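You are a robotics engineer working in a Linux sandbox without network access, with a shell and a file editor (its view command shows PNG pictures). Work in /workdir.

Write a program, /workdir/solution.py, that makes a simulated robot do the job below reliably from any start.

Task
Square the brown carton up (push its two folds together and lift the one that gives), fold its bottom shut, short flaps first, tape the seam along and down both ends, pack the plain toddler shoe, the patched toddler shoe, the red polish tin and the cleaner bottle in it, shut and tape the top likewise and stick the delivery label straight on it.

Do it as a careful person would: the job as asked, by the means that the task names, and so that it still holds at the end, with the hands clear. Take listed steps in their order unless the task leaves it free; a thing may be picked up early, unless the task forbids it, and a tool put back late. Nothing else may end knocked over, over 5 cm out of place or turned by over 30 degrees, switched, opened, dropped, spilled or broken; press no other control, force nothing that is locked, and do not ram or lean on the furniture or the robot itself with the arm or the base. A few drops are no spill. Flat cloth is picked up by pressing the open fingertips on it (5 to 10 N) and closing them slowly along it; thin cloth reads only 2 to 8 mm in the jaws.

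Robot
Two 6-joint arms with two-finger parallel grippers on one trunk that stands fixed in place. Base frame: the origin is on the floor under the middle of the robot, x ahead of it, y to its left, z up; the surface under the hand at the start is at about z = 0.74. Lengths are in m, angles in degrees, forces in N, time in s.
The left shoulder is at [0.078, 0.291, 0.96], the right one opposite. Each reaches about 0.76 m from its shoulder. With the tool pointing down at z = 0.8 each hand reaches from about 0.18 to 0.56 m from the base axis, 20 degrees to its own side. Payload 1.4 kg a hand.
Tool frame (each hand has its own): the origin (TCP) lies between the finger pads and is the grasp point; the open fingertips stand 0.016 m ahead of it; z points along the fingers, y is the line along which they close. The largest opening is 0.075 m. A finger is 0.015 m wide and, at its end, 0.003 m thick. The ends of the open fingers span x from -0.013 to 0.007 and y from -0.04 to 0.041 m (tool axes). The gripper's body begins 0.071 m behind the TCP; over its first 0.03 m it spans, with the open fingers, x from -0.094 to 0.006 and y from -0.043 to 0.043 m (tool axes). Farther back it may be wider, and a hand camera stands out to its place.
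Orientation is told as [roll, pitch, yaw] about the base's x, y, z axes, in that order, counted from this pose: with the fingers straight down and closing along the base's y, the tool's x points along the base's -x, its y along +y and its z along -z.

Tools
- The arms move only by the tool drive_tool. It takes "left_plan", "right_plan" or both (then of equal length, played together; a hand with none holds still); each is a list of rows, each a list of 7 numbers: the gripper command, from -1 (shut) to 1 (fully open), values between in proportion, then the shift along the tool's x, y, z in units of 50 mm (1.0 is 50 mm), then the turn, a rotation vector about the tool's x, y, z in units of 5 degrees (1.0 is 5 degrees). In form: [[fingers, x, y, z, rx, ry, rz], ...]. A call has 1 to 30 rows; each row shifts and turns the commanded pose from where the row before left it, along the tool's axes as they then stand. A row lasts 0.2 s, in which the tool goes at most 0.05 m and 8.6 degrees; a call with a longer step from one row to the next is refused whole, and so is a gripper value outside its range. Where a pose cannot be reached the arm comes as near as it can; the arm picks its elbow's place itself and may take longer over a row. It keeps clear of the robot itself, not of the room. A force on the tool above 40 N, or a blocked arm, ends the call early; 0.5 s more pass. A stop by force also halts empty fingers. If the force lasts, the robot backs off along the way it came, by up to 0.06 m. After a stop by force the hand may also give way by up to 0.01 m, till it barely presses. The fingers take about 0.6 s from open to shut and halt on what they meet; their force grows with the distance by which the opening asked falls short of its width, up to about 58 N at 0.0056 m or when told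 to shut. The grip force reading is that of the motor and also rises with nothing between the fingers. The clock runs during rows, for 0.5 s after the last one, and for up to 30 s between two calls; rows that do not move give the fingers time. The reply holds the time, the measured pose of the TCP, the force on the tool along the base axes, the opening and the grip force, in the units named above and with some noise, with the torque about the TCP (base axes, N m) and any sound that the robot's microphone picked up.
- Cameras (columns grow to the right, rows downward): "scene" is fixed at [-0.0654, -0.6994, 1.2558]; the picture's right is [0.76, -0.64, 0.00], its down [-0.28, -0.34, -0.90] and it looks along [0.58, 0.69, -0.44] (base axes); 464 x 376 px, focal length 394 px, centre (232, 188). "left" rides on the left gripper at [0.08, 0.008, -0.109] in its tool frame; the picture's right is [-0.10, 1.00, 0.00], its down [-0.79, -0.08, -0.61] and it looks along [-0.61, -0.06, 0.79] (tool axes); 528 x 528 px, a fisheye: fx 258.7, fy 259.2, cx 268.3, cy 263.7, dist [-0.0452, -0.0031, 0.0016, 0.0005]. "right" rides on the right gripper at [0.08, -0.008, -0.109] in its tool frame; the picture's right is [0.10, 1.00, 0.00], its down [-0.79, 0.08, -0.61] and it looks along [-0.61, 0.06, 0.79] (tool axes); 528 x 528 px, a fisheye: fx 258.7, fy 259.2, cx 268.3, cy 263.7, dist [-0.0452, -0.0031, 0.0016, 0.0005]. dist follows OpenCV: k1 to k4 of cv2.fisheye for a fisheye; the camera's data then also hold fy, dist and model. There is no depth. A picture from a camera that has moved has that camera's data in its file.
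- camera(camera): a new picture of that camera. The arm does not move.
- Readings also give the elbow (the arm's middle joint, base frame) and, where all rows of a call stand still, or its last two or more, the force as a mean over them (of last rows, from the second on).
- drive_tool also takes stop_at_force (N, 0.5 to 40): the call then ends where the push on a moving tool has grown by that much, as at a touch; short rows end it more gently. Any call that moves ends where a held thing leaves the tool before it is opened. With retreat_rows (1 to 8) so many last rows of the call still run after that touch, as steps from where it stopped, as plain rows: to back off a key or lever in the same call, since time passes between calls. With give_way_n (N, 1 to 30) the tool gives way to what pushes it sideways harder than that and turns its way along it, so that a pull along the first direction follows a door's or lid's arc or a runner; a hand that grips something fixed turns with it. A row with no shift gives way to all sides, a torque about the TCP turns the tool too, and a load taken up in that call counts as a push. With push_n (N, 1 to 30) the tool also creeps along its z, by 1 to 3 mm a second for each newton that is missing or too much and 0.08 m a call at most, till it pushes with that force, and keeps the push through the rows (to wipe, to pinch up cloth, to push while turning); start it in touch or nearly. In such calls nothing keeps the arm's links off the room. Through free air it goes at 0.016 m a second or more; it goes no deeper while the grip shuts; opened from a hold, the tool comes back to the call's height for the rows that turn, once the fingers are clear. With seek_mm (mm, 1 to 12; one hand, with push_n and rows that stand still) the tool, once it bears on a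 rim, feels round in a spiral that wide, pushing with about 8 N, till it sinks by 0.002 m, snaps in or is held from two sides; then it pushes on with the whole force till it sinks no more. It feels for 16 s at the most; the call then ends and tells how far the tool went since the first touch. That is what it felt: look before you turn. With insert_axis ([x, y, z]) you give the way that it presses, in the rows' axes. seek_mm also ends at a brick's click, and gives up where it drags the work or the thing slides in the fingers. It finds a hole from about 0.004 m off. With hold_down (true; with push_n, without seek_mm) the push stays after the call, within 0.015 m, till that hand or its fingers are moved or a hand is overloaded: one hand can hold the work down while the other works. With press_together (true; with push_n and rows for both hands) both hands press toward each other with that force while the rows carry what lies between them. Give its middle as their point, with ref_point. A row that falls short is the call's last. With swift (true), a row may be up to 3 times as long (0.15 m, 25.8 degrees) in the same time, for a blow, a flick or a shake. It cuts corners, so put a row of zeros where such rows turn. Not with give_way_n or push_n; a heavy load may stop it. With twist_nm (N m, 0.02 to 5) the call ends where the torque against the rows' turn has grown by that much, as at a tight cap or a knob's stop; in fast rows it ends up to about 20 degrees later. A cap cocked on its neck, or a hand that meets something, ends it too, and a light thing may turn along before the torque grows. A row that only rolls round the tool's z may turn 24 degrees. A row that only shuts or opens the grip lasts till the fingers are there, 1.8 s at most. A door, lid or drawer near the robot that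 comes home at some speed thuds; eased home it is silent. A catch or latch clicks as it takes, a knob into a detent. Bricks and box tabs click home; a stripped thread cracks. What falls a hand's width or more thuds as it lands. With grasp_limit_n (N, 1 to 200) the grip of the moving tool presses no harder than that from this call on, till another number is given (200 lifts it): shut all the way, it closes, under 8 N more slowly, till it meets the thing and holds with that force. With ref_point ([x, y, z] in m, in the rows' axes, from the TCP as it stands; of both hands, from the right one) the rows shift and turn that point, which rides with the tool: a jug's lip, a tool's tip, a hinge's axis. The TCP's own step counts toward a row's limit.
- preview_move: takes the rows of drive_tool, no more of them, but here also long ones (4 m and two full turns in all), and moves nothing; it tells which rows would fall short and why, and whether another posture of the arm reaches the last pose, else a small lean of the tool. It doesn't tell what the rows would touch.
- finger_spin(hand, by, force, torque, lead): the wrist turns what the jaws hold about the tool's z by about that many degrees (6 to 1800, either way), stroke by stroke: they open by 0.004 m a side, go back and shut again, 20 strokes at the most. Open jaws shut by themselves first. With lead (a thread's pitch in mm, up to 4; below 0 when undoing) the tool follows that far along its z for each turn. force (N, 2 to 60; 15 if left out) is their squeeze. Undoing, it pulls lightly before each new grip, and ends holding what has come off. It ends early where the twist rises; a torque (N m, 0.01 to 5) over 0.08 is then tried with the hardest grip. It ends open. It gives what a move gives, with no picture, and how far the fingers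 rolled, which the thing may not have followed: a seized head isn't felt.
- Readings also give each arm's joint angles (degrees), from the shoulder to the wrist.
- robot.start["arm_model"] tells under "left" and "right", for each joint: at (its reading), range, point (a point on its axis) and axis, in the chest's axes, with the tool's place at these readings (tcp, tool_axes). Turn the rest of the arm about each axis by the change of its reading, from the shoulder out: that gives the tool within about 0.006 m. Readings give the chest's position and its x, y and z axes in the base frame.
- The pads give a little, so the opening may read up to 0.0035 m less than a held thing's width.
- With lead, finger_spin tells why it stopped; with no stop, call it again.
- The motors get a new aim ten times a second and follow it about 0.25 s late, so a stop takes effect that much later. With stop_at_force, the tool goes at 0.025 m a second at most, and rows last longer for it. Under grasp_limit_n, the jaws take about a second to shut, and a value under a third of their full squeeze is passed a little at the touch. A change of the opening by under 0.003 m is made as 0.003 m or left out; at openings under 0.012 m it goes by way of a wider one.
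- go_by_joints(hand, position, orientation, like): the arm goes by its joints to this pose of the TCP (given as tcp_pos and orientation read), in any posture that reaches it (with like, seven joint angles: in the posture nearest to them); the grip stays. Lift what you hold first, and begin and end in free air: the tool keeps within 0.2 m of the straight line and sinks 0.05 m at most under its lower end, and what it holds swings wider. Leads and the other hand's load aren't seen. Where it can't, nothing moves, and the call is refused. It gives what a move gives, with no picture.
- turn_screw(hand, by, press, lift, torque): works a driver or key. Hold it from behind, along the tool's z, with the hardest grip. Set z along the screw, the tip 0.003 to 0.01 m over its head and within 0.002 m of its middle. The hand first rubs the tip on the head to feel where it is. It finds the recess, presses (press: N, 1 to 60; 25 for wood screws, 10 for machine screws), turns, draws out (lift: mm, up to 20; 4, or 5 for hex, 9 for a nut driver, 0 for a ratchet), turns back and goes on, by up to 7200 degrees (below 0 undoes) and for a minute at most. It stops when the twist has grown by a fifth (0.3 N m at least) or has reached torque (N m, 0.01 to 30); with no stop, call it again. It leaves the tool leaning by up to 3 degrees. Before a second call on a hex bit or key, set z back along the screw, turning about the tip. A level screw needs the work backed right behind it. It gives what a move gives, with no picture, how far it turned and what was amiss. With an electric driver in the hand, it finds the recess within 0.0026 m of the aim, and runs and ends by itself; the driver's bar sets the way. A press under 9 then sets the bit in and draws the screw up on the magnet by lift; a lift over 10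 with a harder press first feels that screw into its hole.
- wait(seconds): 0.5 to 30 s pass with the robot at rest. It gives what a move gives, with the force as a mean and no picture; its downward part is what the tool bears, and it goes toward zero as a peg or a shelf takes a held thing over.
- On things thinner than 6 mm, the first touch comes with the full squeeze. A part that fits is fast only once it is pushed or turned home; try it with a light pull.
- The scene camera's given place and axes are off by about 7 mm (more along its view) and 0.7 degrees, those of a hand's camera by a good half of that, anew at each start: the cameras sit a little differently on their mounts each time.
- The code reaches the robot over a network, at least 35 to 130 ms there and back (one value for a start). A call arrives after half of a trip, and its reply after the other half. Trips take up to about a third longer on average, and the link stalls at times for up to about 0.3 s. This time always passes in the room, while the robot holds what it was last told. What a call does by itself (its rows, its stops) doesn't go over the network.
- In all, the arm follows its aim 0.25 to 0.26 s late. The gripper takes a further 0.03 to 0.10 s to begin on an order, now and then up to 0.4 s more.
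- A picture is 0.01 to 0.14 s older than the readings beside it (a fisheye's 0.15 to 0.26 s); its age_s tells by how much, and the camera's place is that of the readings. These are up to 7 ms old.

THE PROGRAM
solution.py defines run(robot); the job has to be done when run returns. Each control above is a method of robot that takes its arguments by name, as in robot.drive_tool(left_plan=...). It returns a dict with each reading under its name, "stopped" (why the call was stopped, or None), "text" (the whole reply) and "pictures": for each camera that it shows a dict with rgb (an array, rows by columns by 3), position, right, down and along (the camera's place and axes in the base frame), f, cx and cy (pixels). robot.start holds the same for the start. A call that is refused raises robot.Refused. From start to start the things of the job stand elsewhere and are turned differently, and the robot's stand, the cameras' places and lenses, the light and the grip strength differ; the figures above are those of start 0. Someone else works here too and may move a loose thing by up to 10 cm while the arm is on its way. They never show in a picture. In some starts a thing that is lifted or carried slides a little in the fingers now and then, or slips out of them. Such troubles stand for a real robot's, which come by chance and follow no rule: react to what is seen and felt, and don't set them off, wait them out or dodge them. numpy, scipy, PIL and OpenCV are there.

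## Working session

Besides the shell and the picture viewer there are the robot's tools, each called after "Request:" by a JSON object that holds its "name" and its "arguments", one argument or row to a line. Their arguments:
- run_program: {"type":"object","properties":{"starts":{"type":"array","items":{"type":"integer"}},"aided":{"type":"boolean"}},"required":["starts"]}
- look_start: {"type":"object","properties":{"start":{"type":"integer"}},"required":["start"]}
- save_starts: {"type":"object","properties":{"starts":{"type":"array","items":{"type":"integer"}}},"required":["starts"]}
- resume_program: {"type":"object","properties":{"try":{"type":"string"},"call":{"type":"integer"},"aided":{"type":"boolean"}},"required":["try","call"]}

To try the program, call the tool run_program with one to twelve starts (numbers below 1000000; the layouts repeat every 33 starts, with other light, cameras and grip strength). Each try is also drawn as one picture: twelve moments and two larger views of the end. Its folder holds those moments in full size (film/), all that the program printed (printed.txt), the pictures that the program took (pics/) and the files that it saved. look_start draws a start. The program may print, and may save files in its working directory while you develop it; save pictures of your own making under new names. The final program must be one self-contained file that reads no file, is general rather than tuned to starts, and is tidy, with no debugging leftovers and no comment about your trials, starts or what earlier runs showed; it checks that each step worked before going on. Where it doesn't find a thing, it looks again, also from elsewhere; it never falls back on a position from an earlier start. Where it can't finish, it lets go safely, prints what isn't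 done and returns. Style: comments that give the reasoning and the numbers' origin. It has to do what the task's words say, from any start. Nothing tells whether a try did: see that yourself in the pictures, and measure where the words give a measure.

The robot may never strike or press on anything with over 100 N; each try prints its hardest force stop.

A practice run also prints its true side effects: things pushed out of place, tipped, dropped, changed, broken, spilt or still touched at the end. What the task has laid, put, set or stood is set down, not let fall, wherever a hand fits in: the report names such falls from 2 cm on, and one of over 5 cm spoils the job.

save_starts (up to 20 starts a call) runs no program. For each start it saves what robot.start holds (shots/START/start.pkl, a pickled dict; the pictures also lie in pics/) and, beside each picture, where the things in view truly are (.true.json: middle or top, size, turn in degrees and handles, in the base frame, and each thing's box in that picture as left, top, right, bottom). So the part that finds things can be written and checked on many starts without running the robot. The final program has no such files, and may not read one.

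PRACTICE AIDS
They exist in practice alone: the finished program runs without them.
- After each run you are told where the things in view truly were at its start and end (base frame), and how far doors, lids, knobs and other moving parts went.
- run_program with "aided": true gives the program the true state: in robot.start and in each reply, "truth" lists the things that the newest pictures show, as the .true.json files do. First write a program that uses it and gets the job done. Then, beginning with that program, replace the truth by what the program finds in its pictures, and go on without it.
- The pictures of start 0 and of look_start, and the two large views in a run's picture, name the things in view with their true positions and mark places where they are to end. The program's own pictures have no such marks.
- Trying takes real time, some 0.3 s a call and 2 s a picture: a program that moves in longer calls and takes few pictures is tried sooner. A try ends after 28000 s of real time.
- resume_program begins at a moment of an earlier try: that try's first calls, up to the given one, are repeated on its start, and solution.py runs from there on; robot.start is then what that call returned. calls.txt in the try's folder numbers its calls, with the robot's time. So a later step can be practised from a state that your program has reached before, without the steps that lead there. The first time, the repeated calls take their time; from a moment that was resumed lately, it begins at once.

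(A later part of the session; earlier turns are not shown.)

```bash
cd /workdir && cat fin/g_scene.py
```

```text
# Views for the first look round: the place looked at (x, y), from how far, how steeply down, swung by how much off
# the line from the shoulder, and rolled by how much. They cover the table, and differ enough in every joint to
# tell the arms' errors apart.
SURVEY = {"left": [(0.35, 0.25, 0.34, 85, 25, -40), (0.5, 0.15, 0.28, 85, 50, -40), (0.6, 0.05, 0.34, 40, 50, 0),
                   (0.45, -0.1, 0.4, 40, 50, -40), (0.4, 0.1, 0.4, 40, -25, -40), (0.35, 0.1, 0.28, 85, -50, 0),
                   (0.55, -0.1, 0.34, 60, -50, 40), (0.55, 0.2, 0.34, 60, -50, 40), (0.56, 0.3, 0.3, 60, 25, 0)],
          "right": [(0.6, -0.05, 0.34, 40, 50, 0), (0.4, -0.55, 0.34, 40, 50, 0), (0.6, -0.55, 0.4, 40, 25, -40),
                    (0.5, -0.5, 0.28, 85, 50, -40), (0.35, -0.5, 0.4, 60, 25, 40), (0.45, -0.15, 0.28, 72, -25, 0),
                    (0.6, -0.35, 0.4, 40, -50, 40), (0.45, -0.4, 0.4, 40, -25, -40)]}
CELL = 0.005  # of the table's map


def view_pose(hand, target, distance, down, swing, roll=0.0):
    """The hand's pose whose camera has the target 14 degrees above its picture's middle, clear of the fingers."""
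    out = rot_z(swing) @ unit((target - arm_base(hand)) * vec(1, 1, 0))
    ray = out * cs(down)[0] - UP * cs(down)[1]
    c, s = cs(down - 14 + 37.6)  # the camera looks 37.6 degrees off the fingers' line
    r = rot(ray, roll) @ tool_axes(out * c - UP * s, -out * s - UP * c)
    return Pose(target - distance * ray - r @ vec(0.08, 0.008 * SIDE[hand], -0.109), r)


def wall_at(y):
    return Pose((0.5, y + 0.5, 1)), vec(2, 0.5, 1)


class Scene:
    """What the hands' cameras have found out about the table and the things on it."""

    def __init__(self, rig):
        self.rig, self.places, self.tint = rig, {}, {}
        self.shapes, self.dropped = dict(THINGS), set()  # how each thing lies, and which have fallen unseen
        self.carton = None  # once it is squared
        self.outcomes = []  # while it is being turned over: how it may lie if it is dropped
        self.free = np.ones(table_grid(CELL).shape[:2], bool)  # table without clutter
        self.edge, self.back = 0.0, MAP_X[1]  # the table's near edge, and the foot of the instruction card
        self.ends = MAP_Y  # the table's right and left end
        self.held = {h: None for h in HANDS}  # a thing's name and the grip on it
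        self.home = self.rest = None  # where the gun was found, and where it lies meanwhile
        self.jammed = False  # whether a long flap has barred the short ones
        self.hold = None  # where the carton was when the left hand took hold of its flaps

    def spot(self, x, y, turn, from_edge, from_end=0.0):
        """A work place. With no turn given it points at the left shoulder."""
        x, y = max(x, self.edge + from_edge), max(y, self.ends[0] + from_end)
        return level(x, y, heading(arm_base("left") - vec(x, y, 0)) if turn is None else turn)

    def on_table(self, points):
        cells = np.round((points[..., :2] - (MAP_X[0], MAP_Y[0])) / CELL).astype(int)
        inside = np.clip(cells, 0, np.array(self.free.shape) - 1)
        return self.free[inside[..., 0], inside[..., 1]] & np.all(cells == inside, axis=-1)

    def survey(self):
        rig, shots, arms = self.rig, [], []
        rig.blocks["unseen things"] = (Pose((0.5, 0, TABLE_Z)), vec(1, 1, 0.095))
        rig.blocks["wall"] = wall_at(0.41)  # it can be no nearer than the robot's stand lets it
        rig.blocks["unseen back"] = (Pose((0.9, 0, TABLE_Z)), vec(0.22, 1, 0.4))

        def shoot(hand):
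            picture = rig.picture(hand)
            shots.append((hand, rig.joints(hand), picture))
            arms.append(np.vstack([rig.balls(h) for h in HANDS]))

        for h in HANDS:
            shoot(h)
        rig.park(*HANDS)
        for h in HANDS:
            for x, y, *how in SURVEY[h]:
                with contextlib.suppress(Trouble):  # one view less does no harm
                    rig.travel(h, view_pose(h, vec(x, y, TABLE_Z), *how))
                    shoot(h)
            rig.park(h)
        rig.arms = calibrate(shots, {h: rig.arms[h].mount for h in HANDS})
        self.tint = {h: table_tint([picture for hand, _, picture in shots if hand == h]) for h in HANDS}
        pictures = [picture for _, _, picture in shots]
        for (h, _, picture), balls in zip(shots, arms):
            sort_colours(picture, self.tint[h], balls)
        self.map_table(pictures)
        del rig.blocks["unseen things"], rig.blocks["unseen back"]

    def map_table(self, pictures):
        """The table is where any picture shows its paint; what else stands on it is clutter to keep clear of."""
        grid, blocks = table_grid(CELL), self.rig.blocks
        x, y = grid[..., 0], grid[..., 1]
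        bare = np.any([picture.sample(picture.colours["paint"].astype(np.uint8), grid)
                       * (np.linalg.norm(grid - picture.pose.p, axis=-1) < 0.75) for picture in pictures], axis=0)
        bare = ndimage.binary_opening(ndimage.binary_closing(bare, np.ones((4, 4))), np.ones((3, 3)))
        columns = np.flatnonzero(bare.sum(axis=0) > 15)
        self.edge, self.ends = np.median(x[bare[:, columns].argmax(axis=0), 0]), y[0, columns[[0, -1]]]
        self.free = (x >= self.edge) & (x <= x[bare.sum(axis=1) > 30].max()) & (y >= self.ends[0]) & (y <= self.ends[1])
        clutter = self.free & ~bare
        blocks["wall"] = wall_at(max(self.ends[1] + 0.045, 0.41))  # it stands 6 cm from the table's left end

        def find(*names):
            for name in names:
                for block, half in bulk_blocks(THINGS[name], self.locate(name, "left" if names[0] == "label" else "right", pictures)):
                    # A thing also hides the table beside it, the more the higher it is.
                    clutter[np.all(abs(block.local(grid)[..., :2]) < half[:2] + 0.012 + 2 * half[2], axis=-1)] = False

        # The instruction card is the one wide thing behind the carton. It leans back by 30 degrees.
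        find("gun", "carton")
        wide = ndimage.binary_opening(clutter & (abs(y + 0.17) < 0.3) & (x > self.edge + 0.3), np.ones((4, 30)))
        if wide.any():
            self.back = x[wide].min()
            low, high = np.percentile(y[wide & (x < self.back + 0.08)], (0, 100))
            foot = Pose((self.back, (low + high) / 2, TABLE_Z), rot(vec(0, 1, 0), 29))
            blocks["instructions"] = (foot @ Pose((0.1, 0, 0.1)), vec(0.1, (high - low) / 2, 0.23))
            self.free &= (x < self.back) | (y < low) | (y > high)
            log("   card", self.back.round(3), round(low, 2), round(high, 2))
        find("label", *GOODS)
        # The patch is a tan cap on the toe.
        shoes, toe = [self.places[name] for name in GOODS[:2]], cuboid((0.054, 0.06, 0.066), (-0.006, 0, 0.006), (0.018,))
        shoes.sort(key=lambda at: sum(p.sample(np.float32(p.colours["brown"]), level(*at).at(toe)[None]).sum() for p in pictures))
        for name, place in zip(GOODS, shoes):
            self.put(name, place)
        pieces, count = ndimage.label(ndimage.binary_opening(clutter & self.free, np.ones((7, 7))))
        for n in range(1, count + 1):
            middle, size, turn = cv2.minAreaRect(grid[pieces == n][:, :2].astype(np.float32))
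            blocks[f"clutter {n}"] = (level(*middle, turn), vec(size[0] / 2 + 0.005, size[1] / 2 + 0.005, 0.11))
            log("   clutter", np.round(middle, 2), np.round(size, 2))
        self.free &= ~ndimage.binary_dilation(pieces > 0, iterations=2)
        log("   edge", self.edge.round(3), "ends", self.ends)

    def look(self, hand):
        picture = self.rig.picture(hand)
        sort_colours(picture, self.tint[hand], np.vstack([self.rig.balls(h) for h in HANDS]))
        return picture

    def views(self, hand, target, distance, down):
        """Pictures of a place, one after the other, each from a new side."""
        rig, used = self.rig, []
        options = itertools.product((1, 1.2, 1.45, 1.7, 2.1), (0, -12, 12, -24, -34), (0, 25, -25, 50, -50))
        for farther, steeper, swing in sorted(options, key=lambda o: 60 * o[0] + abs(o[1]) + 0.4 * abs(o[2])):
            pose = view_pose(hand, target, distance * farther, down + steeper, swing)
            if margin(hand, pose) < 5 or any(np.linalg.norm(pose.p - p) < 0.1 for p in used):
                continue
            balls = rig.balls(hand, pose)
            if min(rig.room(balls), gap_between(balls, rig.balls(OTHER[hand]))) > 0.03:
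                used.append(pose.p)
                try:
                    rig.travel(hand, pose)
                except Trouble:
                    continue
                yield self.look(hand)

    def put(self, name, place, shape=None):
        self.places[name], self.shapes[name] = vec(place[0], place[1], wrap(place[2])), shape or THINGS[name]
        for i, block in enumerate(bulk_blocks(THINGS[name], self.at(name))):
            self.rig.blocks[f"{name} {i}"] = block

    def at(self, name):
        return level(*self.places[name]) @ self.shapes[name].lie

    def remove(self, name):
        """The thing has left the table, or is about to."""
        self.rig.blocks = {key: block for key, block in self.rig.blocks.items() if not key.startswith(name)}

    def search(self, name, pictures):
        """Looks for a thing in the pictures: first where it was, then all over. Notes its place if it is found."""
        def fitted(shape, guess, **how):
            steps = vec(shape.spot[2] / 5, shape.spot[2] / 5, 10 * (len(shape.turns) > 1))
            place, agrees = fit(pictures, lambda x: placed_looks(shape.looks, level(*x) @ shape.lie), guess, steps, self.on_table, **how)
            return agrees, place, shape

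        def anywhere(shape):
            colour, patch, size = shape.spot[0], shape.lie.at(shape.spot[1]), shape.spot[2]
            others = [block for key, block in self.rig.blocks.items() if key.startswith(tuple(THINGS)) and not key.startswith(name)]
            # The goods and the label lie on the carton's left. Far right there is red clutter.
            seen = [at[:2] for at in spots(pictures, colour, patch[2], size)
                    if self.on_table(at) and (name in ("gun", "carton") or at[1] > (-0.5 if name in self.dropped else -0.3))
                    and all(np.any(abs(block.local(at)[:2]) > half[:2]) for block, half in others)]
            tries = [fitted(shape, (*(at - (rot_z(turn) @ patch)[:2]), turn), leeway=0.05, halvings=3) for at in seen[:8] for turn in shape.turns]
            return fitted(shape, max(tries, key=lambda t: t[0])[1]) if tries else (0, None, shape)

        shape = THINGS[name] if self.shapes[name].lie is UPRIGHT else self.shapes[name]
        if name in self.dropped:
            agrees, place, shape = max(map(anywhere, FALLEN.get(name, [shape])), key=lambda t: t[0])
        else:
            agrees, place, _ = fitted(shape, self.places[name]) if name in self.places else (0, None, shape)
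            if agrees < shape.sure or np.linalg.norm((place - self.places[name])[:2]) > 0.015:
                agrees, place, _ = max(anywhere(shape), (agrees, place, shape), key=lambda t: t[0])
        if len(pictures) < 6: keep(name, pictures, self.places.get(name), place)  # dev
        log("   search", name, compare(name, place), "q%.2f" % agrees, "" if shape.lie is UPRIGHT else shape.lie.r[2].round(1))
        if agrees >= shape.sure:
            self.put(name, place, shape)
            self.dropped.discard(name)
        return agrees >= shape.sure

    def locate(self, name, hand, pictures=()):
        """Finds a thing in the pictures, or else in new ones: of where it was, then of the whole table."""
        def more():
            if name in self.places:
                distance = 0.15 + 1.2 * THINGS[name].spot[2] + 0.12 * (name in self.dropped)
                yield from itertools.islice(self.views(hand, self.at(name).at(THINGS[name].spot[1]) * (1, 1, 0) + TABLE_Z * UP, distance, 68), 2)
            for h in (hand, OTHER[hand]):
                self.rig.park(OTHER[h])
                for x, y in ((0.4, 0.0), (0.6, 0.05), (0.55, 0.3 * SIDE[h]), (0.35, 0.3 * SIDE[h]), (0.45, 0.55 * SIDE[h])):
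                    yield from itertools.islice(self.views(h, vec(x, y - 0.1 * (h == "right"), TABLE_Z), 0.32, 60), 1)

        if not (pictures and self.search(name, pictures)):
            pictures = []
            for picture in more():
                pictures.append(picture)
                if len(pictures) > (name in self.dropped) and self.search(name, pictures):  # it takes two to tell how it lies
                    break
            else:
                raise Trouble(f"the {name} is not to be seen")
            if len(pictures) > 2:
                self.rig.park(OTHER[hand])
        return self.at(name)

    def set_carton(self, carton):
        self.remove("carton")
        self.carton, self.rig.blocks["carton"] = carton, carton.block()

    def carton_pictures(self, *hands):
        """Two pictures of the carton, low enough to show where it meets the table."""
        pictures = []
        for h in hands:
            pictures += itertools.islice(self.views(h, self.carton.block()[0].p - 0.03 * UP, 0.36, 45), 2 // len(hands))
        return pictures

    def fit_carton(self, pictures, carton, shear_step=0.0):
        x = (*carton.place, carton.shear)
        for steps in ((0.02, 0.02, 6, 0), (0.006, 0.006, 2, shear_step)):
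            x, agrees = fit(pictures, lambda x: carton.at(x).looks(), x, steps, self.on_table, leeway=0.04, most=4, halvings=4)
        return carton.at(x), agrees

    def locate_carton(self, *hands, shear_step=0.0):
        """Fits the carton where it should be; failing that, from guesses all round and with new pictures."""
        pictures = self.carton_pictures(*hands)
        carton, agrees = max((self.fit_carton(pictures, c, shear_step) for c in (self.carton, *self.outcomes)), key=lambda f: f[1])
        for _ in range(2):
            if agrees < 0.8:
                guesses = itertools.product((-0.07, 0, 0.07), (-0.07, 0, 0.07), (-25, 0, 25))
                carton, agrees = max((self.fit_carton(pictures, carton.at(carton.place + by), shear_step) for by in guesses), key=lambda f: f[1])
                self.set_carton(carton)
                pictures = self.carton_pictures(*hands)
                carton, agrees = self.fit_carton(pictures, carton, shear_step)
        self.set_carton(carton)
        keep("carton", pictures, carton, vec(*carton.place, carton.shear))  # dev
        log("   carton", compare("box", carton), "shear %.0f q%.2f" % (carton.shear, agrees))
        if agrees < 0.8:
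            raise Trouble("the carton does not look as it should")
        self.outcomes = []
        return carton
```

```bash
cd /workdir && cat fin/h_goods.py
```

```text
def tipped(place, r, corner=FINGERTIP):
    """The hand's pose with axes r that has a corner of its fingertips at a place."""
    return Pose(place - r @ corner, r)


def leaning(direction, lean):
    """Tool axes: fingers down, their ramp facing a direction, then pointing that way by `lean` degrees."""
    return rot_z(direction) @ rot(vec(0, 1, 0), -lean) @ FINGERS_DOWN


def clear_of(pose, by=0.06):
    """Where the hand comes from, and goes back to."""
    return pose.shifted(by * unit(UP - pose.r[:, 2]))


def best(options, merit, what):
    """The first option of full merit (1), else the best one; it needs more than 0."""
    found, most = None, 0.0
    for option in options:
        value = merit(option)
        if value > most:
            found, most = option, value
        if most >= 1:
            break
    if found is None:
        raise Trouble(f"no way is found to {what}")
    log("   best", what, found if not isinstance(found, Pose) and len(str(found)) < 60 else "", round(most, 2))
    return found


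# How a thing is held: the hand's pose in the thing's frame, the opening to come with, the least and the most
# that the jaws read on it, and their force.
Grip = collections.namedtuple("Grip", "pose opening widths force")
PAD, PAD_TIP = vec(-0.009, 0, 0), vec(-0.003, 0, 0.011)  # the pads' middle, and their end


def shoe_grip(side, ramp, lean):
    """A shoe's sides taper, and it slips from a grip across them. So one finger goes inside and pinches the collar;
    with the hand tilted by 13 degrees, as the collar is, the shoe stays level."""
    tip = vec(-0.043 if ramp == 0 else -0.037, 0.02 * side, 0.02)
    return Grip(tipped(tip, rot(vec(1, 0, 0), 13 * side) @ leaning(ramp, lean)), 0.029, (0.0012, 0.012), 35)


def round_grip(name, direction, lean):
    """Far off, the hand leans so much that its camera nears the table: then it takes the tin with its tips, the bottle by its cap."""
    if name == "tin":
        height, width, point = (0.02, 0.058, PAD) if lean <= 52 else (0.016, 0.058, PAD_TIP)
    else:
        height, width, point = (0.05 if lean else 0.064, 0.038, PAD) if lean <= 60 else (0.08, 0.024, PAD_TIP)
    return Grip(tipped(height * UP, leaning(direction, lean), point), 0.075, (width - 0.006, width + 0.003), 20)


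# The gun is carried with the camera behind it. For taping the camera has to be on the nose's side, and the grip
# near the gun's weight, 4.5 N.
GUN_CARRY = Grip(Pose((0, 0, 0.031), leaning(0, 0)), 0.06, (0.015, 0.026), 200)
GUN_WORK = GUN_CARRY._replace(pose=Pose((0.035, 0, 0.029), leaning(180, 0)))
ROLLER, ROLLER_RADIUS = vec(0.229, -0.033, 0.029), 0.008  # as felt against the carton, with the give of the grip


def all_grips(name):
    """The ways to hold a thing, the steadier ones first."""
    if name == "gun":
        return [GUN_CARRY, GUN_WORK] + [GUN_CARRY._replace(pose=tipped(0.028 * UP, leaning(0, lean), PAD)) for lean in (20, 35, 48)]
    if "shoe" in name:
        return [shoe_grip(side, ramp, lean) for lean in (0, 10, 20, 30) for ramp in (0, 180) for side in (1, -1)]
    leans = (0, 20, 35, 45, 52, 55) if name == "tin" else (0, 20, 35, 45, 52, 60, 68, 75)
    return [round_grip(name, direction, lean) for lean in leans for direction in range(0, 360, 15 if lean < 50 else 5)]


def grip_ease(scene, hand, name, at, grip):
    pose = at @ grip.pose
    return scene.rig.ease(hand, [pose, clear_of(pose)], grip.opening, name)


def take(scene, hand, name, choose):
    """Grips a thing and lifts it; `choose` gives the grip for the place where it is found. Returns that grip."""
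    rig = scene.rig
    at = scene.locate(name, hand)
    for _ in range(5):
        grip = choose(at)
        rig.fingers(**{hand: grip.opening})
        rig.travel(hand, clear_of(at @ grip.pose))
        rig.settle(hand)
        # Someone may have moved it meanwhile: go on only if it is still before the fingers.
        at = scene.locate(name, hand, [scene.look(hand)])
        pose = at @ grip.pose
        if np.linalg.norm(clear_of(pose).p - rig.goal[hand].p) < 0.012 and np.linalg.norm(turn_between(pose.r, rig.goal[hand].r)) < 10:
            break
    else:
        raise Trouble(f"the {name} does not stay in one place")
    rig.move(speed=0.05, rest=1, **{hand: [clear_of(pose), pose]})
    with contextlib.suppress(Trouble):  # the pinch may lever a shoe against the table for a moment; the grip's width decides
        rig.fingers(rows=7, force=grip.force, **{hand: 0})
    check_grip(rig, hand, name, grip)
    scene.remove(name)
    note_held(scene, hand, name, grip)
    rig.move(speed=0.06, **{hand: pose.shifted(0.045 * UP)})
    check_grip(rig, hand, name, grip)
    return grip


def note_held(scene, hand, name, grip):
    inverse = grip.pose.inverse()
    load = Load(placed(inverse, bulk_balls(THINGS[name], Pose((0, 0, 0)))))
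    if name == "gun":
        load = load._replace(weight=4.5, middle=inverse.at((0.11, 0.015, 0.029)), point=inverse.at(ROLLER))
    scene.rig.load[hand], scene.held[hand] = load, (name, grip)


def check_grip(rig, hand, name, grip):
    if not grip.widths[0] < rig.opening(hand) < grip.widths[1]:
        raise Trouble(f"the {name} is not in the {hand} hand as it should be")


def release(scene, hand, opening):
    scene.rig.load[hand], scene.held[hand] = NO_LOAD, None
    scene.rig.fingers(rows=4, **{hand: opening})


def set_down(scene, hand, to):
    rig, (name, grip) = scene.rig, scene.held[hand]
    pose = to @ grip.pose
    rig.travel(hand, pose.shifted(0.04 * UP), speed=0.15)
    rig.settle(hand)
    check_grip(rig, hand, name, grip)
    rig.move(speed=0.06, **{hand: pose.shifted(0.012 * UP)})
    rig.load[hand] = rig.load[hand]._replace(weight=0.0)  # the table takes it over
    rig.move(speed=0.03, rest=2, **{hand: pose.shifted(0.004 * ("shoe" in name) * UP)})  # a shoe sags in the pinch
    scene.put(name, (*to.p[:2], heading(to.r[:, 0])))
    release(scene, hand, min(grip.opening, 0.022) if "shoe" in name else grip.opening)
    rig.move(speed=0.08, **{hand: clear_of(pose)})


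def fits(scene, name, at, room):
    """Whether a thing can stand there: on the table, and with that much room to the other things."""
    balls = bulk_balls(THINGS[name], at)
    feet = balls[-len(balls) // 2:] if name == "gun" else balls  # the gun's handle may overhang
    return (np.all((feet[:, :2] > (scene.edge + 0.025, scene.ends[0] + 0.025)) & (feet[:, :2] < (scene.back, scene.ends[1] - 0.04)))
            and scene.rig.room(balls, "table", name) > room)


def carry(scene, hand, name, places):
    """Brings a thing to the first of these places that the hand gets to with ease."""
    plan = {}

    def choose(at):
        def merit(grip):
            ease = grip_ease(scene, hand, name, at, grip)
            if ease > 0:
                kind = tuple(np.round(grip.pose.r[2], 3)) if name in ("tin", "bottle") else id(grip)
                if kind not in arrivals:
                    arrivals[kind] = arrival(grip)
                ease = min(ease, arrivals[kind][0])
            return ease

        def arrival(grip):
            found = (0.0, None)
            for to in places:
                for turn in (0, 25, -25, 50, -50) if name in ("tin", "bottle") else (None,):
                    if turn is not None:  # a round thing may arrive turned any way
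                        to = level(*to.p[:2], heading(to.p - arm_base(hand)) + turn - heading(-grip.pose.r[:, 0]))
                    found = max(found, (grip_ease(scene, hand, name, to, grip), to), key=lambda f: f[0])
                    if found[0] >= 1:
                        return found
            return found

        arrivals = {}
        grip = best(all_grips(name), merit, f"carry the {name}")
        plan["to"] = arrival(grip)[1]
        return grip

    take(scene, hand, name, choose)
    set_down(scene, hand, plan["to"])


def places_near(at, reach, step, turns):
    """Places round one, the nearest first; 10 degrees of turn count as 1 cm."""
    steps = np.arange(-reach, reach + 1e-6, step)
    ways = sorted(itertools.product(steps, steps, turns), key=lambda w: math.hypot(w[0], w[1]) + abs(w[2]) / 1000)
    return (level(at.p[0] + x, at.p[1] + y, heading(at.r[:, 0]) + turn) for x, y, turn in ways)


def lowering(name):
    """How the right hand packs a thing: its grips, its way down in the carton's frame, and the opening that frees it.

    The floor is 228 by 158 mm. The shoes lie along the long walls, the tin at their heels, and the bottle stands
    in the lane between them. The hand is tilted toward the robot so that the wrist's motor clears the far flap.
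    """
    def way(r, *steps):
        return [tipped(vec(s, f, z), rot(vec(1, 0, 0), -tilt) @ r) for s, f, z, tilt in steps]

    directions = sorted(range(-180, 180, 15), key=lambda d: abs(d - 20))
    if name == "plain shoe":
        return [shoe_grip(-1, 0, 0)], way(leaning(0, 0), (-0.025, -0.03, 0.255, 24), (-0.005, -0.045, 0.13, 27),
                                          (-0.005, -0.058, 0.05, 27), (-0.005, -0.0645, 0.039, 27)), 0.016
    if name == "patched shoe":
        return [shoe_grip(-1, 0, 0)], way(leaning(0, 0), (-0.025, -0.005, 0.255, 10), (-0.005, 0.008, 0.13, 7),
                                          (-0.005, 0.02, 0.045, 3), (-0.005, 0.026, 0.03, 2)), 0.02
    if name == "tin":
        return [round_grip(name, d, 35) for d in directions], way(leaning(180, 35), (-0.068, 0, 0.24, 10), (-0.068, -0.002, 0.08, 10),
                                                                  (-0.072, -0.004, 0.03, 10), (-0.078, -0.004, 0.017, 10)), 0.068
    return [round_grip(name, d, 0) for d in directions], way(leaning(180, 0), (0.004, -0.01, 0.275, 14), (0.004, 0, 0.13, 4),
                                                             (0.004, 0, 0.07, 0), (0.004, 0, 0.057, 0)), 0.052


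def seen_in_carton(scene, name, at, pictures):
    """Whether the pictures show a thing about there, on the carton's floor. Its shade takes off some colour."""
    def model(x):
        return placed_looks(THINGS[name].looks, level(*x).shifted(0.008 * UP))

    x, agrees = fit(pictures, model, (*at.p[:2], heading(at.r[:, 0])), (0.008, 0.008, 8), scene.on_table, halvings=2)
    keep("packed " + name, pictures, at, x)  # dev
    log("   seen", name, "q%.2f" % agrees)
    return agrees > THINGS[name].sure / 2


def pack(scene, name):
    """The left hand can't reach into the carton, nor the right one to the goods: the table between them is the relay."""
    rig, (grips, way, opening) = scene.rig, lowering(name)
    lies = level(*scene.places[name])

    def ease(at):
        return max(grip_ease(scene, "right", name, at, grip) for grip in grips[:7])

    if np.all(abs(scene.carton.frame().local(lies.p)[:2]) < (LONG, SHORT)):  # it has slipped from the fingers over the carton
        if seen_in_carton(scene, name, lies, list(itertools.islice(scene.views("right", lies.p, 0.33, 85), 2))):
            return scene.remove(name)
        lies = scene.locate(name, "right")
    if ease(lies) < 0.6:
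        rig.park("right")
        turns = (0, -15, 15, -30, 30, 45) if "shoe" in name else (0,)
        relays = (at for at in places_near(scene.spot(*RELAY), 0.06, 0.02, turns) if fits(scene, name, at, 0.02) and ease(at) > 0.8)
        carry(scene, "left", name, list(itertools.islice(relays, 60)))
    rig.park("left")
    box = scene.locate_carton("right").frame()
    grip = take(scene, "right", name, lambda at: best(grips, lambda g: grip_ease(scene, "right", name, at, g), f"grip the {name}"))
    way = [box @ pose for pose in way]
    rig.travel("right", way[0], speed=0.15)
    rig.settle("right")
    check_grip(rig, "right", name, grip)
    rig.move(speed=0.06, right=way[1:-1])
    with contextlib.suppress(Trouble):  # it may come to rest a little early
        rig.move(speed=0.03, rest=1, right=way[-1])
    release(scene, "right", opening)
    lies = way[-1] @ grip.pose.inverse()
    scene.places[name] = vec(*lies.p[:2], heading(lies.r[:, 0]))
    rig.move(speed=0.08, right=[way[-1].shifted(-0.025 * way[-1].r[:, 2]), way[1], way[0]])
    log("   packed", peek(name, box))
    if not seen_in_carton(scene, name, lies, [scene.look("right")]):
        raise Trouble(f"the {name} is not to be seen in the carton")
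```

```bash
cd /workdir && cat fin/i_carton.py
```

```text
# Where the work is done: x, y and turn, and how far from the table's edge and right end it has to be at least. These
# places lie where both arms reach; they were found by a search over the arms' joint ranges.
SQUARING = (0.425, -0.285, -93, 0.07, 0.51)
FIRST_STAND = (0.385, -0.18, 108, 0.10)
SEALING = (0.42, -0.11, None, 0.11)
TIPPING = (0.30, -0.15, 88, 0.02)
PACKING = (0.39, -0.29, 98, 0.10)
RELAY = (0.42, -0.06, 45, 0.06)
GUN_REST = (0.32, -0.66, 25)
# In the flat carton's frame: its left fold, the crease at which the lower short wall begins, and its right fold.
LEFT_FOLD, LOWER_CREASE, RIGHT_FOLD = vec(-0.205, 0, 0), vec(0.035, 0, 0), vec(0.205, 0, 0)
TIP_EDGE = FINGERTIP + vec(0, 0.003, 0)  # of the shut right fingers, on their left side


def sliding(start, end):
    return [start.toward(end, share) for share in np.linspace(0, 1, 6)]


def fold_axes(lean, ahead):
    """In the flat carton's frame: the back of the shut fingers toward a fold, pointing to the right by `lean`."""
    return rot(vec(0, 1, 0), -lean) @ leaning(90, ahead)


def backstop(flat, ahead, out=0.0, up=0.0):
    """The left fingertips on the table at the left fold; they lean away, so that the rising wall has room."""
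    return flat @ tipped(LEFT_FOLD + vec(-out, 0, up + 0.0017), fold_axes(35, ahead))


def backstop_lean(scene, flat, *but):
    return best((0, 10, 20, -10, 30), lambda k: scene.rig.ease("left", [backstop(flat, k, 0.014, up) for up in (0.004, 0.06)], 0, "carton", *but),
                "reach the left fold")


def work_room(scene):
    """The room that the carton's squaring and sealing take, as balls."""
    flat = scene.spot(*SQUARING)
    poses = [backstop(flat, backstop_lean(scene, flat, "gun", *GOODS), 0.014, up) for up in (0, 0.06)]
    blocks = [(at @ Pose((0, 0, 0.007)), vec(0.207, 0.141, 0.007)) for at in sliding(level(*scene.places["carton"]), flat)[1:]]
    blocks += [(flat @ Pose(LEFT_FOLD, rot(vec(0, 1, 0), -135)) @ Pose((0.085, 0, 0)), vec(0.085, 0.141, 0.012)),  # the over-folded wall
               (flat @ Pose(RIGHT_FOLD + vec(0.03, 0, 0.05)), vec(0.025, 0.07, 0.05))]  # the right fingers
    blocks += [(scene.spot(*spot) @ Pose((0, 0, 0.02)), vec(0.14, 0.105, 0.02)) for spot in (FIRST_STAND, SEALING, PACKING)]
    return np.vstack([hand_balls("left", pose, 0) for pose in poses] + [block_balls(*block) for block in blocks])


def in_the_way(name, at, room, gap):
    return min(gap_to_block(room, *block) for block in bulk_blocks(THINGS[name], at)) < gap


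def put_gun_aside(scene):
    """The gun has to leave the carton's room, and to lie so that the hand can take it for taping."""
    room = work_room(scene)
    scene.home = level(*scene.places["gun"]) if scene.home is None else scene.home

    def suits(at, slack):
        return (grip_ease(scene, "right", "gun", at, GUN_WORK) > 0.6 + 15 * slack and not in_the_way("gun", at, room, 0.012 + slack)
                and fits(scene, "gun", at, 0.008 + slack))

    if not suits(level(*scene.places["gun"]), 0):
        places = (at for slack in (0.014, 0.005) for at in places_near(level(*GUN_REST), 0.18, 0.02, range(-30, 31, 10)) if suits(at, slack))
        carry(scene, "right", "gun", list(itertools.islice(places, 10)))
    scene.rest = level(*scene.places["gun"])
    scene.rig.park("right")


def put_goods_aside(scene):
    room = work_room(scene)
    for name in GOODS:
        at = level(*scene.places[name])
        if in_the_way(name, at, room, 0.012):
            turns = range(-90, 91, 30) if "shoe" in name else (0,)
            places = (to for to in places_near(at, 0.4, 0.025, turns)
                      if math.dist(to.p[:2], arm_base("left")[:2]) < 0.56 and fits(scene, name, to, 0.03) and not in_the_way(name, to, room, 0.025))
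            carry(scene, "left", name, list(itertools.islice(places, 40)))
    scene.rig.park("left")


def slide_flat(scene):
    """Drags the flat carton to its place under both hands' fingertips; only the pads' corners have any friction."""
    rig, to = scene.rig, scene.spot(*SQUARING)
    for leans in ((33, 25, 40, 48), (33, 25, 40, 48), (25, 33, 40, 48), (20, 28, 40, 48)):  # from about 45 on, the pads lift off
        flat = scene.locate("carton", "right")
        if np.linalg.norm(flat.p - to.p) < 0.015 and abs(heading(to.r.T @ flat.r[:, 0])) < 5:
            return
        way = sliding(flat, to)

        def finger(h, at, up=0.0, push=vec(0, 0, 0), how=None):
            lean, swing = how or hold[h]
            place = at.at((-0.155, 0, 0.009 + up) if h == "left" else (0.12, 0, 0.011 + up))
            return tipped(place, leaning(heading(place - arm_base(h)) - SIDE[h] * swing, lean), EDGE_END).pressing(push)

        def merit(h, how):
            # Steep fingers that point the way they go would wedge themselves against the friction of 0.4.
            along = finger(h, flat, how=how).r[:, 2]
            free = math.sqrt(1 - along[2] ** 2) + 0.4 * along[2] * unit(along * vec(1, 1, 0)) @ ahead[h]
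            return min(free / 0.4, rig.ease(h, [finger(h, at, how=how) for at in way], 0, "carton"))

        ahead = {h: unit(finger(h, to, how=(0, 0)).p - finger(h, flat, how=(0, 0)).p) for h in HANDS}
        hold = {h: best(itertools.product(leans, (0, 40, -40, 80)), functools.partial(merit, h), "reach the flat carton") for h in HANDS}
        rig.fingers(left=0, right=0)
        rig.approach(**{h: finger(h, flat, 0.04) for h in HANDS})
        rig.settle(*HANDS)
        rig.move(speed=0.05, **{h: [finger(h, flat), finger(h, flat, 0, -6 * UP)] for h in HANDS})
        # The soft wrists trail by the drag, some 3 N each, so they are led by that.
        rig.move(speed=0.04, rest=2, **{h: [finger(h, at, 0, 2.5 * ahead[h] - 6 * UP) for at in way[1:]] for h in HANDS})
        rig.move(speed=0.06, **{h: [finger(h, to), finger(h, to, 0.05)] for h in HANDS})
        scene.put("carton", (*to.p[:2], heading(to.r[:, 0])))
        rig.park("left")
    raise Trouble("the flat carton does not follow the fingers")


def feel_table(rig, hand):
    """Tells the slanting fingertips, 12 mm above the table, to go 4 mm into it: some 15 N. Returns by how much its
    height was misjudged. A stop on force would not do, for the joints' friction sets that off in free air."""
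    start = rig.goal[hand]
    rig.move(speed=0.012, rest=1, **{hand: start.shifted(-0.016 * UP)})
    off = rig.pose(hand).at(FINGERTIP)[2] - start.at(FINGERTIP)[2] + 0.012
    rig.move(speed=0.05, rest=1, **{hand: start})
    log("   table", hand, round(off, 4))
    return np.clip(off, -0.003, 0.003)


def square_up(scene):
    """The left fingertips back the left fold; the right ones push the right fold toward it and lift it."""
    rig, flat = scene.rig, level(*scene.places["carton"])
    ahead = backstop_lean(scene, flat)

    def fold(angle):
        """The right fold's crease when the walls stand at an angle, and the line to it from the left fold."""
        place = LOWER_CREASE + 2 * SHORT * vec(cs(angle)[0], 0, cs(angle)[1])
        return place + found, unit(place - LEFT_FOLD)

    def on_edge(angle, push=0.0, out=0.0):
        """The fingertips' edge, for they alone have friction, on that crease."""
        place, line = fold(angle)
        r = fold_axes(np.interp(angle, (50, 75), (-25, -10)), 4)
        return (flat @ tipped(place + out * line, r, TIP_EDGE)).pressing(-push * flat.r @ line)

    def on_corner(angle, push=0.0, out=0.0):
        """The fingers' slippery back on the raised fold, 20 mm from their tips; it tapers by 12 degrees. At first it
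        pushes toward the left fold, later so steeply that the table's friction alone holds the carton."""
        place, line = fold(angle)
        slope = max(math.degrees(math.asin(line[2])), np.interp(angle, (60, 92, 115, 135), (0, 63, 63, 55)))
        r = fold_axes(slope - 12, np.interp(angle, (20, 80), (4, 18)))
        away = vec(cs(slope)[0], 0, cs(slope)[1])
        return (flat @ tipped(place + (0.011 + out) * away + 0.02 * r[:, 2], r)).pressing(-push * flat.r @ away)

    def behind(push=0.0, out=0.0, up=-0.003):
        return backstop(flat, ahead, out, up + off["left"]).pressing(0.6 * push * flat.r[:, 0])

    def squeeze(finger, *steps):
        """Returns how far apart the two hands' fingertips are then."""
        rig.move(speed=0.035, rest=3, right=[finger(*step) for step in steps], left=[behind(step[1]) for step in steps])
        watch(steps[-1], round(np.linalg.norm(rig.pose("right").at(FINGERTIP) - rig.pose("left").at(FINGERTIP)), 3))  # dev
        return np.linalg.norm(rig.pose("right").at(FINGERTIP) - rig.pose("left").at(FINGERTIP))

    rig.fingers(left=0, right=0)
    beside = {"left": backstop(flat, ahead, 0.014, 0.012), "right": flat @ tipped(RIGHT_FOLD + vec(0.02, 0, 0.0133), fold_axes(-25, 4))}
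    rig.approach(**{h: beside[h].shifted(0.04 * UP) for h in HANDS})
    rig.move(speed=0.06, **beside)
    rig.settle(*HANDS)
    off = {h: feel_table(rig, h) for h in HANDS}
    rig.move(speed=0.03, left=[behind(0, 0.014), behind()])
    # The push has a lever only within 2.5 mm of the crease, which lies 10 mm above the table. The soft wrist
    # lets the tips sink as they meet the fold, so the height is corrected by where they have got to.
    found = (0.008 + off["right"]) * UP
    for _ in range(6):
        rig.move(speed=0.025, rest=1, right=[on_edge(2, 0, 0.006), on_edge(2, 0, -0.018)])
        x, _, z = flat.local(rig.pose("right").at(TIP_EDGE)) - off["right"] * UP
        log("   edge", round(x, 4), round(z, 4))
        if abs(z - 0.01) < 0.0012:
            break
        rig.move(speed=0.04, right=on_edge(2, 0, 0.006))
        found = found + (0.01 - z) * UP
    # Once the carton is off the table, its weight no longer holds it flat, and the folds give at about 12 N.
    rig.move(speed=0.03, right=on_edge(12, 1, -0.018))
    found = vec(x - RIGHT_FOLD[0], 0, 0.004 + off["right"])
    if squeeze(on_edge, (12, 5)) < 0.395:
        raise Trouble("the fingertips have slipped off a fold")
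    if abs(squeeze(on_edge, (14, 17), (16, 17), (25, 13), (40, 8), (55, 5), (72, 3)) - 0.34) > 0.018:
        raise Trouble("the fold has not risen with the fingers")
    # That leaves the fold some 5 cm high, for a better hold. The creases keep only about 0.6 of a fold, so the
    # wall is then taken on to its stop at 135 degrees.
    rig.move(speed=0.05, left=behind(), right=[on_edge(65), on_edge(50, 0, 0.01), on_edge(35, 0, 0.03), on_edge(20, 0, 0.035), on_corner(11, 0, 0.025)])
    watch("back")  # dev
    squeeze(on_corner, (11, 0), (20, 6), (35, 5), (50, 4), (60, 3), (76, 2), (84, 2), (92, 2), (95, 2))
    rig.move(speed=0.08, left=[behind(0, 0.03, 0.03), behind(0, 0.11, 0.16)])
    watch(95)  # dev
    rig.move(speed=0.04, rest=2, right=[on_corner(105, 1.5), on_corner(115, 1.5), on_corner(135, 1.5), on_corner(139, 3)])
    watch(141)  # dev
    rig.wait(12)  # the creases creep, which is worth 15 degrees
    rig.move(speed=0.05, right=[on_corner(angle) for angle in (135, 115, 105, 92)] + [on_corner(88, 0, 0.015), on_corner(88, 0, 0.04)])
    watch("end")  # dev
    middle = flat.at((LEFT_FOLD + LOWER_CREASE) / 2)
    scene.set_carton(Carton((*middle[:2], heading(-flat.r[:, 0])), True, OPEN, OPEN))
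    rig.park("left")
    if abs(scene.locate_carton("right", shear_step=4).shear) > 20:
        raise Trouble("the carton has not stayed square")


def on_the_way(before, after):
    """The carton in either posture, at several places between the two."""
    return [carton.at(before.place + share * (after.place - before.place) + (x, 0, 0))
            for carton in (before, after) for share in (0, 0.5, 1) for x in (-0.06, 0, 0.06)]


def stand_up(scene, spot):
    """Stands the lying carton on its far end: the right hand pinches the upper flap at the near end and lifts it."""
    rig, carton, to = scene.rig, scene.carton, scene.spot(*spot)
    if not carton.lying:  # it has dropped on to its feet
        return shift(scene, spot)
    standing = Carton((*to.p[:2], heading(to.r[:, 0])), False, carton.lower, carton.upper)
    tube = Pose(carton.walls().p, rot_z(carton.place[2] - 90))  # x runs away from the robot
    edge = vec(carton.below, 0, -OUTSIDE[1])  # that it rolls on
    start, end = Pose(tube.at(edge), tube.r), to @ Pose((0, OUTSIDE[1], 0), rot_z(-90))

    def pinch(skew, angle, share=1.0, lift=0.0, bend=0.0):
        at = start.toward(end, share).shifted(lift * UP) @ Pose((0, 0, 0), rot(vec(0, 1, 0), angle)) @ Pose(-edge)
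        jaws = Pose((0.014 - FLAP, 0, 0), tool_axes(vec(cs(skew)[0], cs(skew)[1], 0), vec(0, -1, 0)))
        bent, straight = (at @ Pose((-WALL, 0, SHORT + 0.002), rot(vec(0, 1, 0), b)) @ jaws for b in (bend, 0))
        return bent if 0 < angle < 70 else Pose(straight.p, bent.r)

    # It hangs from the flap at 56 degrees, and is carried so. The flap's bend, which springs back, spares the wrist.
    way = ((0, 0, 0, 15), (8, 0, 0, 15), (25, 0.2, 0, 15), (42, 0.55, 0.005, 10), (56, 0.9, 0.015, 3), (56, 1, 0.015, 0),
           (58, 1, 0, 0), (70, 1, 0, -4), (80, 1, 0, -9), (90, 1, 0, -18))

    def merit(skew):
        return 0.5 + margin("right", pinch(skew, *way[0]) @ Pose((0, 0, -0.045)), *(pinch(skew, *step) for step in way)) / 12

    skew = best((-8, 0, 8, -16, 16, 24, -24, 32, 40), merit, "stand the carton up")
    way, away = [pinch(skew, *step) for step in way], pinch(skew, 90, 1, 0, -32) @ Pose((0, 0, -0.045))
    rig.fingers(right=0.05)
    rig.travel("right", way[0] @ Pose((0, 0, -0.045)))
    rig.settle("right")
    rig.move(speed=0.06, right=way[0])
    rig.fingers(rows=4, right=0)
    check_flap(rig)
    rig.load["right"], scene.outcomes = Load(weight=1.3), on_the_way(carton, standing)
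    rig.move(speed=0.08, spin=25, rest=1, right=way[1:-2])
    rig.load["right"] = NO_LOAD
    rig.fingers(right=0.012)  # past its balance it settles by itself, between loose fingers
    rig.move(speed=0.06, spin=25, rest=1, right=way[-2:])
    rig.fingers(right=0.04)
    rig.move(speed=0.08, right=away)
    scene.set_carton(standing)
    scene.outcomes = []
    scene.locate_carton("right", shear_step=3 * (carton.lower == OPEN))


def check_flap(rig):
    if not 0.001 < rig.opening("right") < 0.008:
        raise Trouble("the flap is not between the fingers")


def shift(scene, spot):
    """Moves the standing carton by its near long flap."""
    rig, to = scene.rig, scene.spot(*spot)
    for _ in range(3):
        carton = scene.carton
        box = carton.frame()
        if np.linalg.norm(box.p - to.p) < 0.012 and abs(heading(to.r.T @ box.r[:, 0])) < 4:
            return

        def pinch(at, lean, up=0.0):
            # Higher up, the wrist can't point straight down.
            return at @ Pose((0, SHORT + 0.001, carton.height() - 0.023 + up), rot(vec(1, 0, 0), -250 * up) @ leaning(180, lean))

        lean = best((0, 10, 20, 30, -10, 40), lambda k: 0.5 + margin("right", pinch(box, k), pinch(to, k)) / 10,
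                    "reach the near flap")
        rig.fingers(right=0.05)
        rig.travel("right", pinch(box, lean, 0.05))
        rig.move(speed=0.08, right=pinch(box, lean))
        rig.settle("right")
        rig.fingers(rows=4, right=0)
        check_flap(rig)
        rig.move(speed=0.05, spin=20, right=[pinch(at, lean, 0.005) for at in sliding(box, to)])
        rig.settle("right")
        rig.move(speed=0.05, right=pinch(to, lean))
        rig.fingers(right=0.04)
        rig.move(speed=0.08, right=pinch(to, lean, 0.05))
        scene.set_carton(carton.at((*to.p[:2], heading(to.r[:, 0]))))
        scene.locate_carton("right")


def tip_over(scene):
    """Lays the standing carton down, its open end toward the robot.

    Each hand's pads straddle an end wall's upper edge near the front, and make a pivot that it swings on.
    """
    rig, carton, edge = scene.rig, scene.locate_carton("right"), scene.spot(*TIPPING)
    if carton.lying:  # it has dropped that way
        return
    lying = Carton((*edge.at((0, -carton.below - 0.008, 0))[:2], heading(edge.r[:, 0])), True, SHUT, OPEN)
    far, high = OUTSIDE[1] + 0.066, carton.height() - 0.022  # the pivot, from the edge that the carton rolls on

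    def pivot(angle):
        # Lifted, it hangs at 58 degrees; till then it is free to be carried to where it is to lie.
        c, s = cs(max(angle, 50))
        at = (carton.frame() @ Pose((0, 0.066, 0))).toward(edge @ Pose((0, far * c - high * s, 0)), min(angle / 45, 1))
        return at.shifted((high * cs(angle)[0] + far * cs(angle)[1] + np.interp(angle, (0, 45, 55), (0, 0.008, 0))) * UP)

    def pad(h, at, ahead, gap=0.0, push=0.0):
        inward = -SIDE[h] * at.r[:, 0]
        along = inward * (0.85 if h == "left" else 0.75) - UP - at.r[:, 1] * ahead
        r = rot_z(-0.35 * (heading(at.r[:, 0]) - 90)) @ tool_axes(along, at.r[:, 1])
        corner = max((vec(x, -0.0375 * np.sign(r[:, 1] @ inward), 0.016) for x in (-0.008, 0.001)), key=lambda c: r @ c @ inward)
        return tipped(at.p - inward * (OUTSIDE[0] + gap), r, corner).pressing(push * inward)

    way = [pivot(angle) for angle in (0, 10, 20, 30, 40, 45, 50, 55, 62, 70, 80, 90)]
    ahead = {h: best(options, lambda k: 0.3 + margin(h, *(pad(h, at, k) for at in way)) / 10, "reach the carton's ends")
             for h, options in (("left", (0.25, 0.5, 0.75, 0.0)), ("right", (1.0, 0.75, 1.25, 0.5)))}
    rig.fingers(left=0.075, right=0.075)
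    rig.approach(**{h: pad(h, way[0], ahead[h], 0.025).shifted(0.015 * UP) for h in HANDS})
    rig.move(speed=0.05, **{h: pad(h, way[0], ahead[h], 0.015) for h in HANDS})
    rig.settle(*HANDS)
    rig.move(speed=0.03, rest=2, **{h: [pad(h, way[0], ahead[h], 0, push) for push in (0, 8)] for h in HANDS})
    scene.outcomes = on_the_way(carton, lying)
    rig.heard.clear()
    rig.move(speed=0.05, spin=25, rest=2, **{h: [pad(h, at, ahead[h], 0, 8) for at in way[1:]] for h in HANDS})
    rig.move(speed=0.04, **{h: [pad(h, way[-1], ahead[h]), pad(h, way[-1], ahead[h], 0.03).shifted(0.015 * UP)] for h in HANDS})
    if rig.heard["thud"]:
        raise Trouble("the carton has slipped from between the hands")
    scene.set_carton(lying)
    scene.outcomes = []
    rig.park("left")
    scene.locate_carton("right")
```

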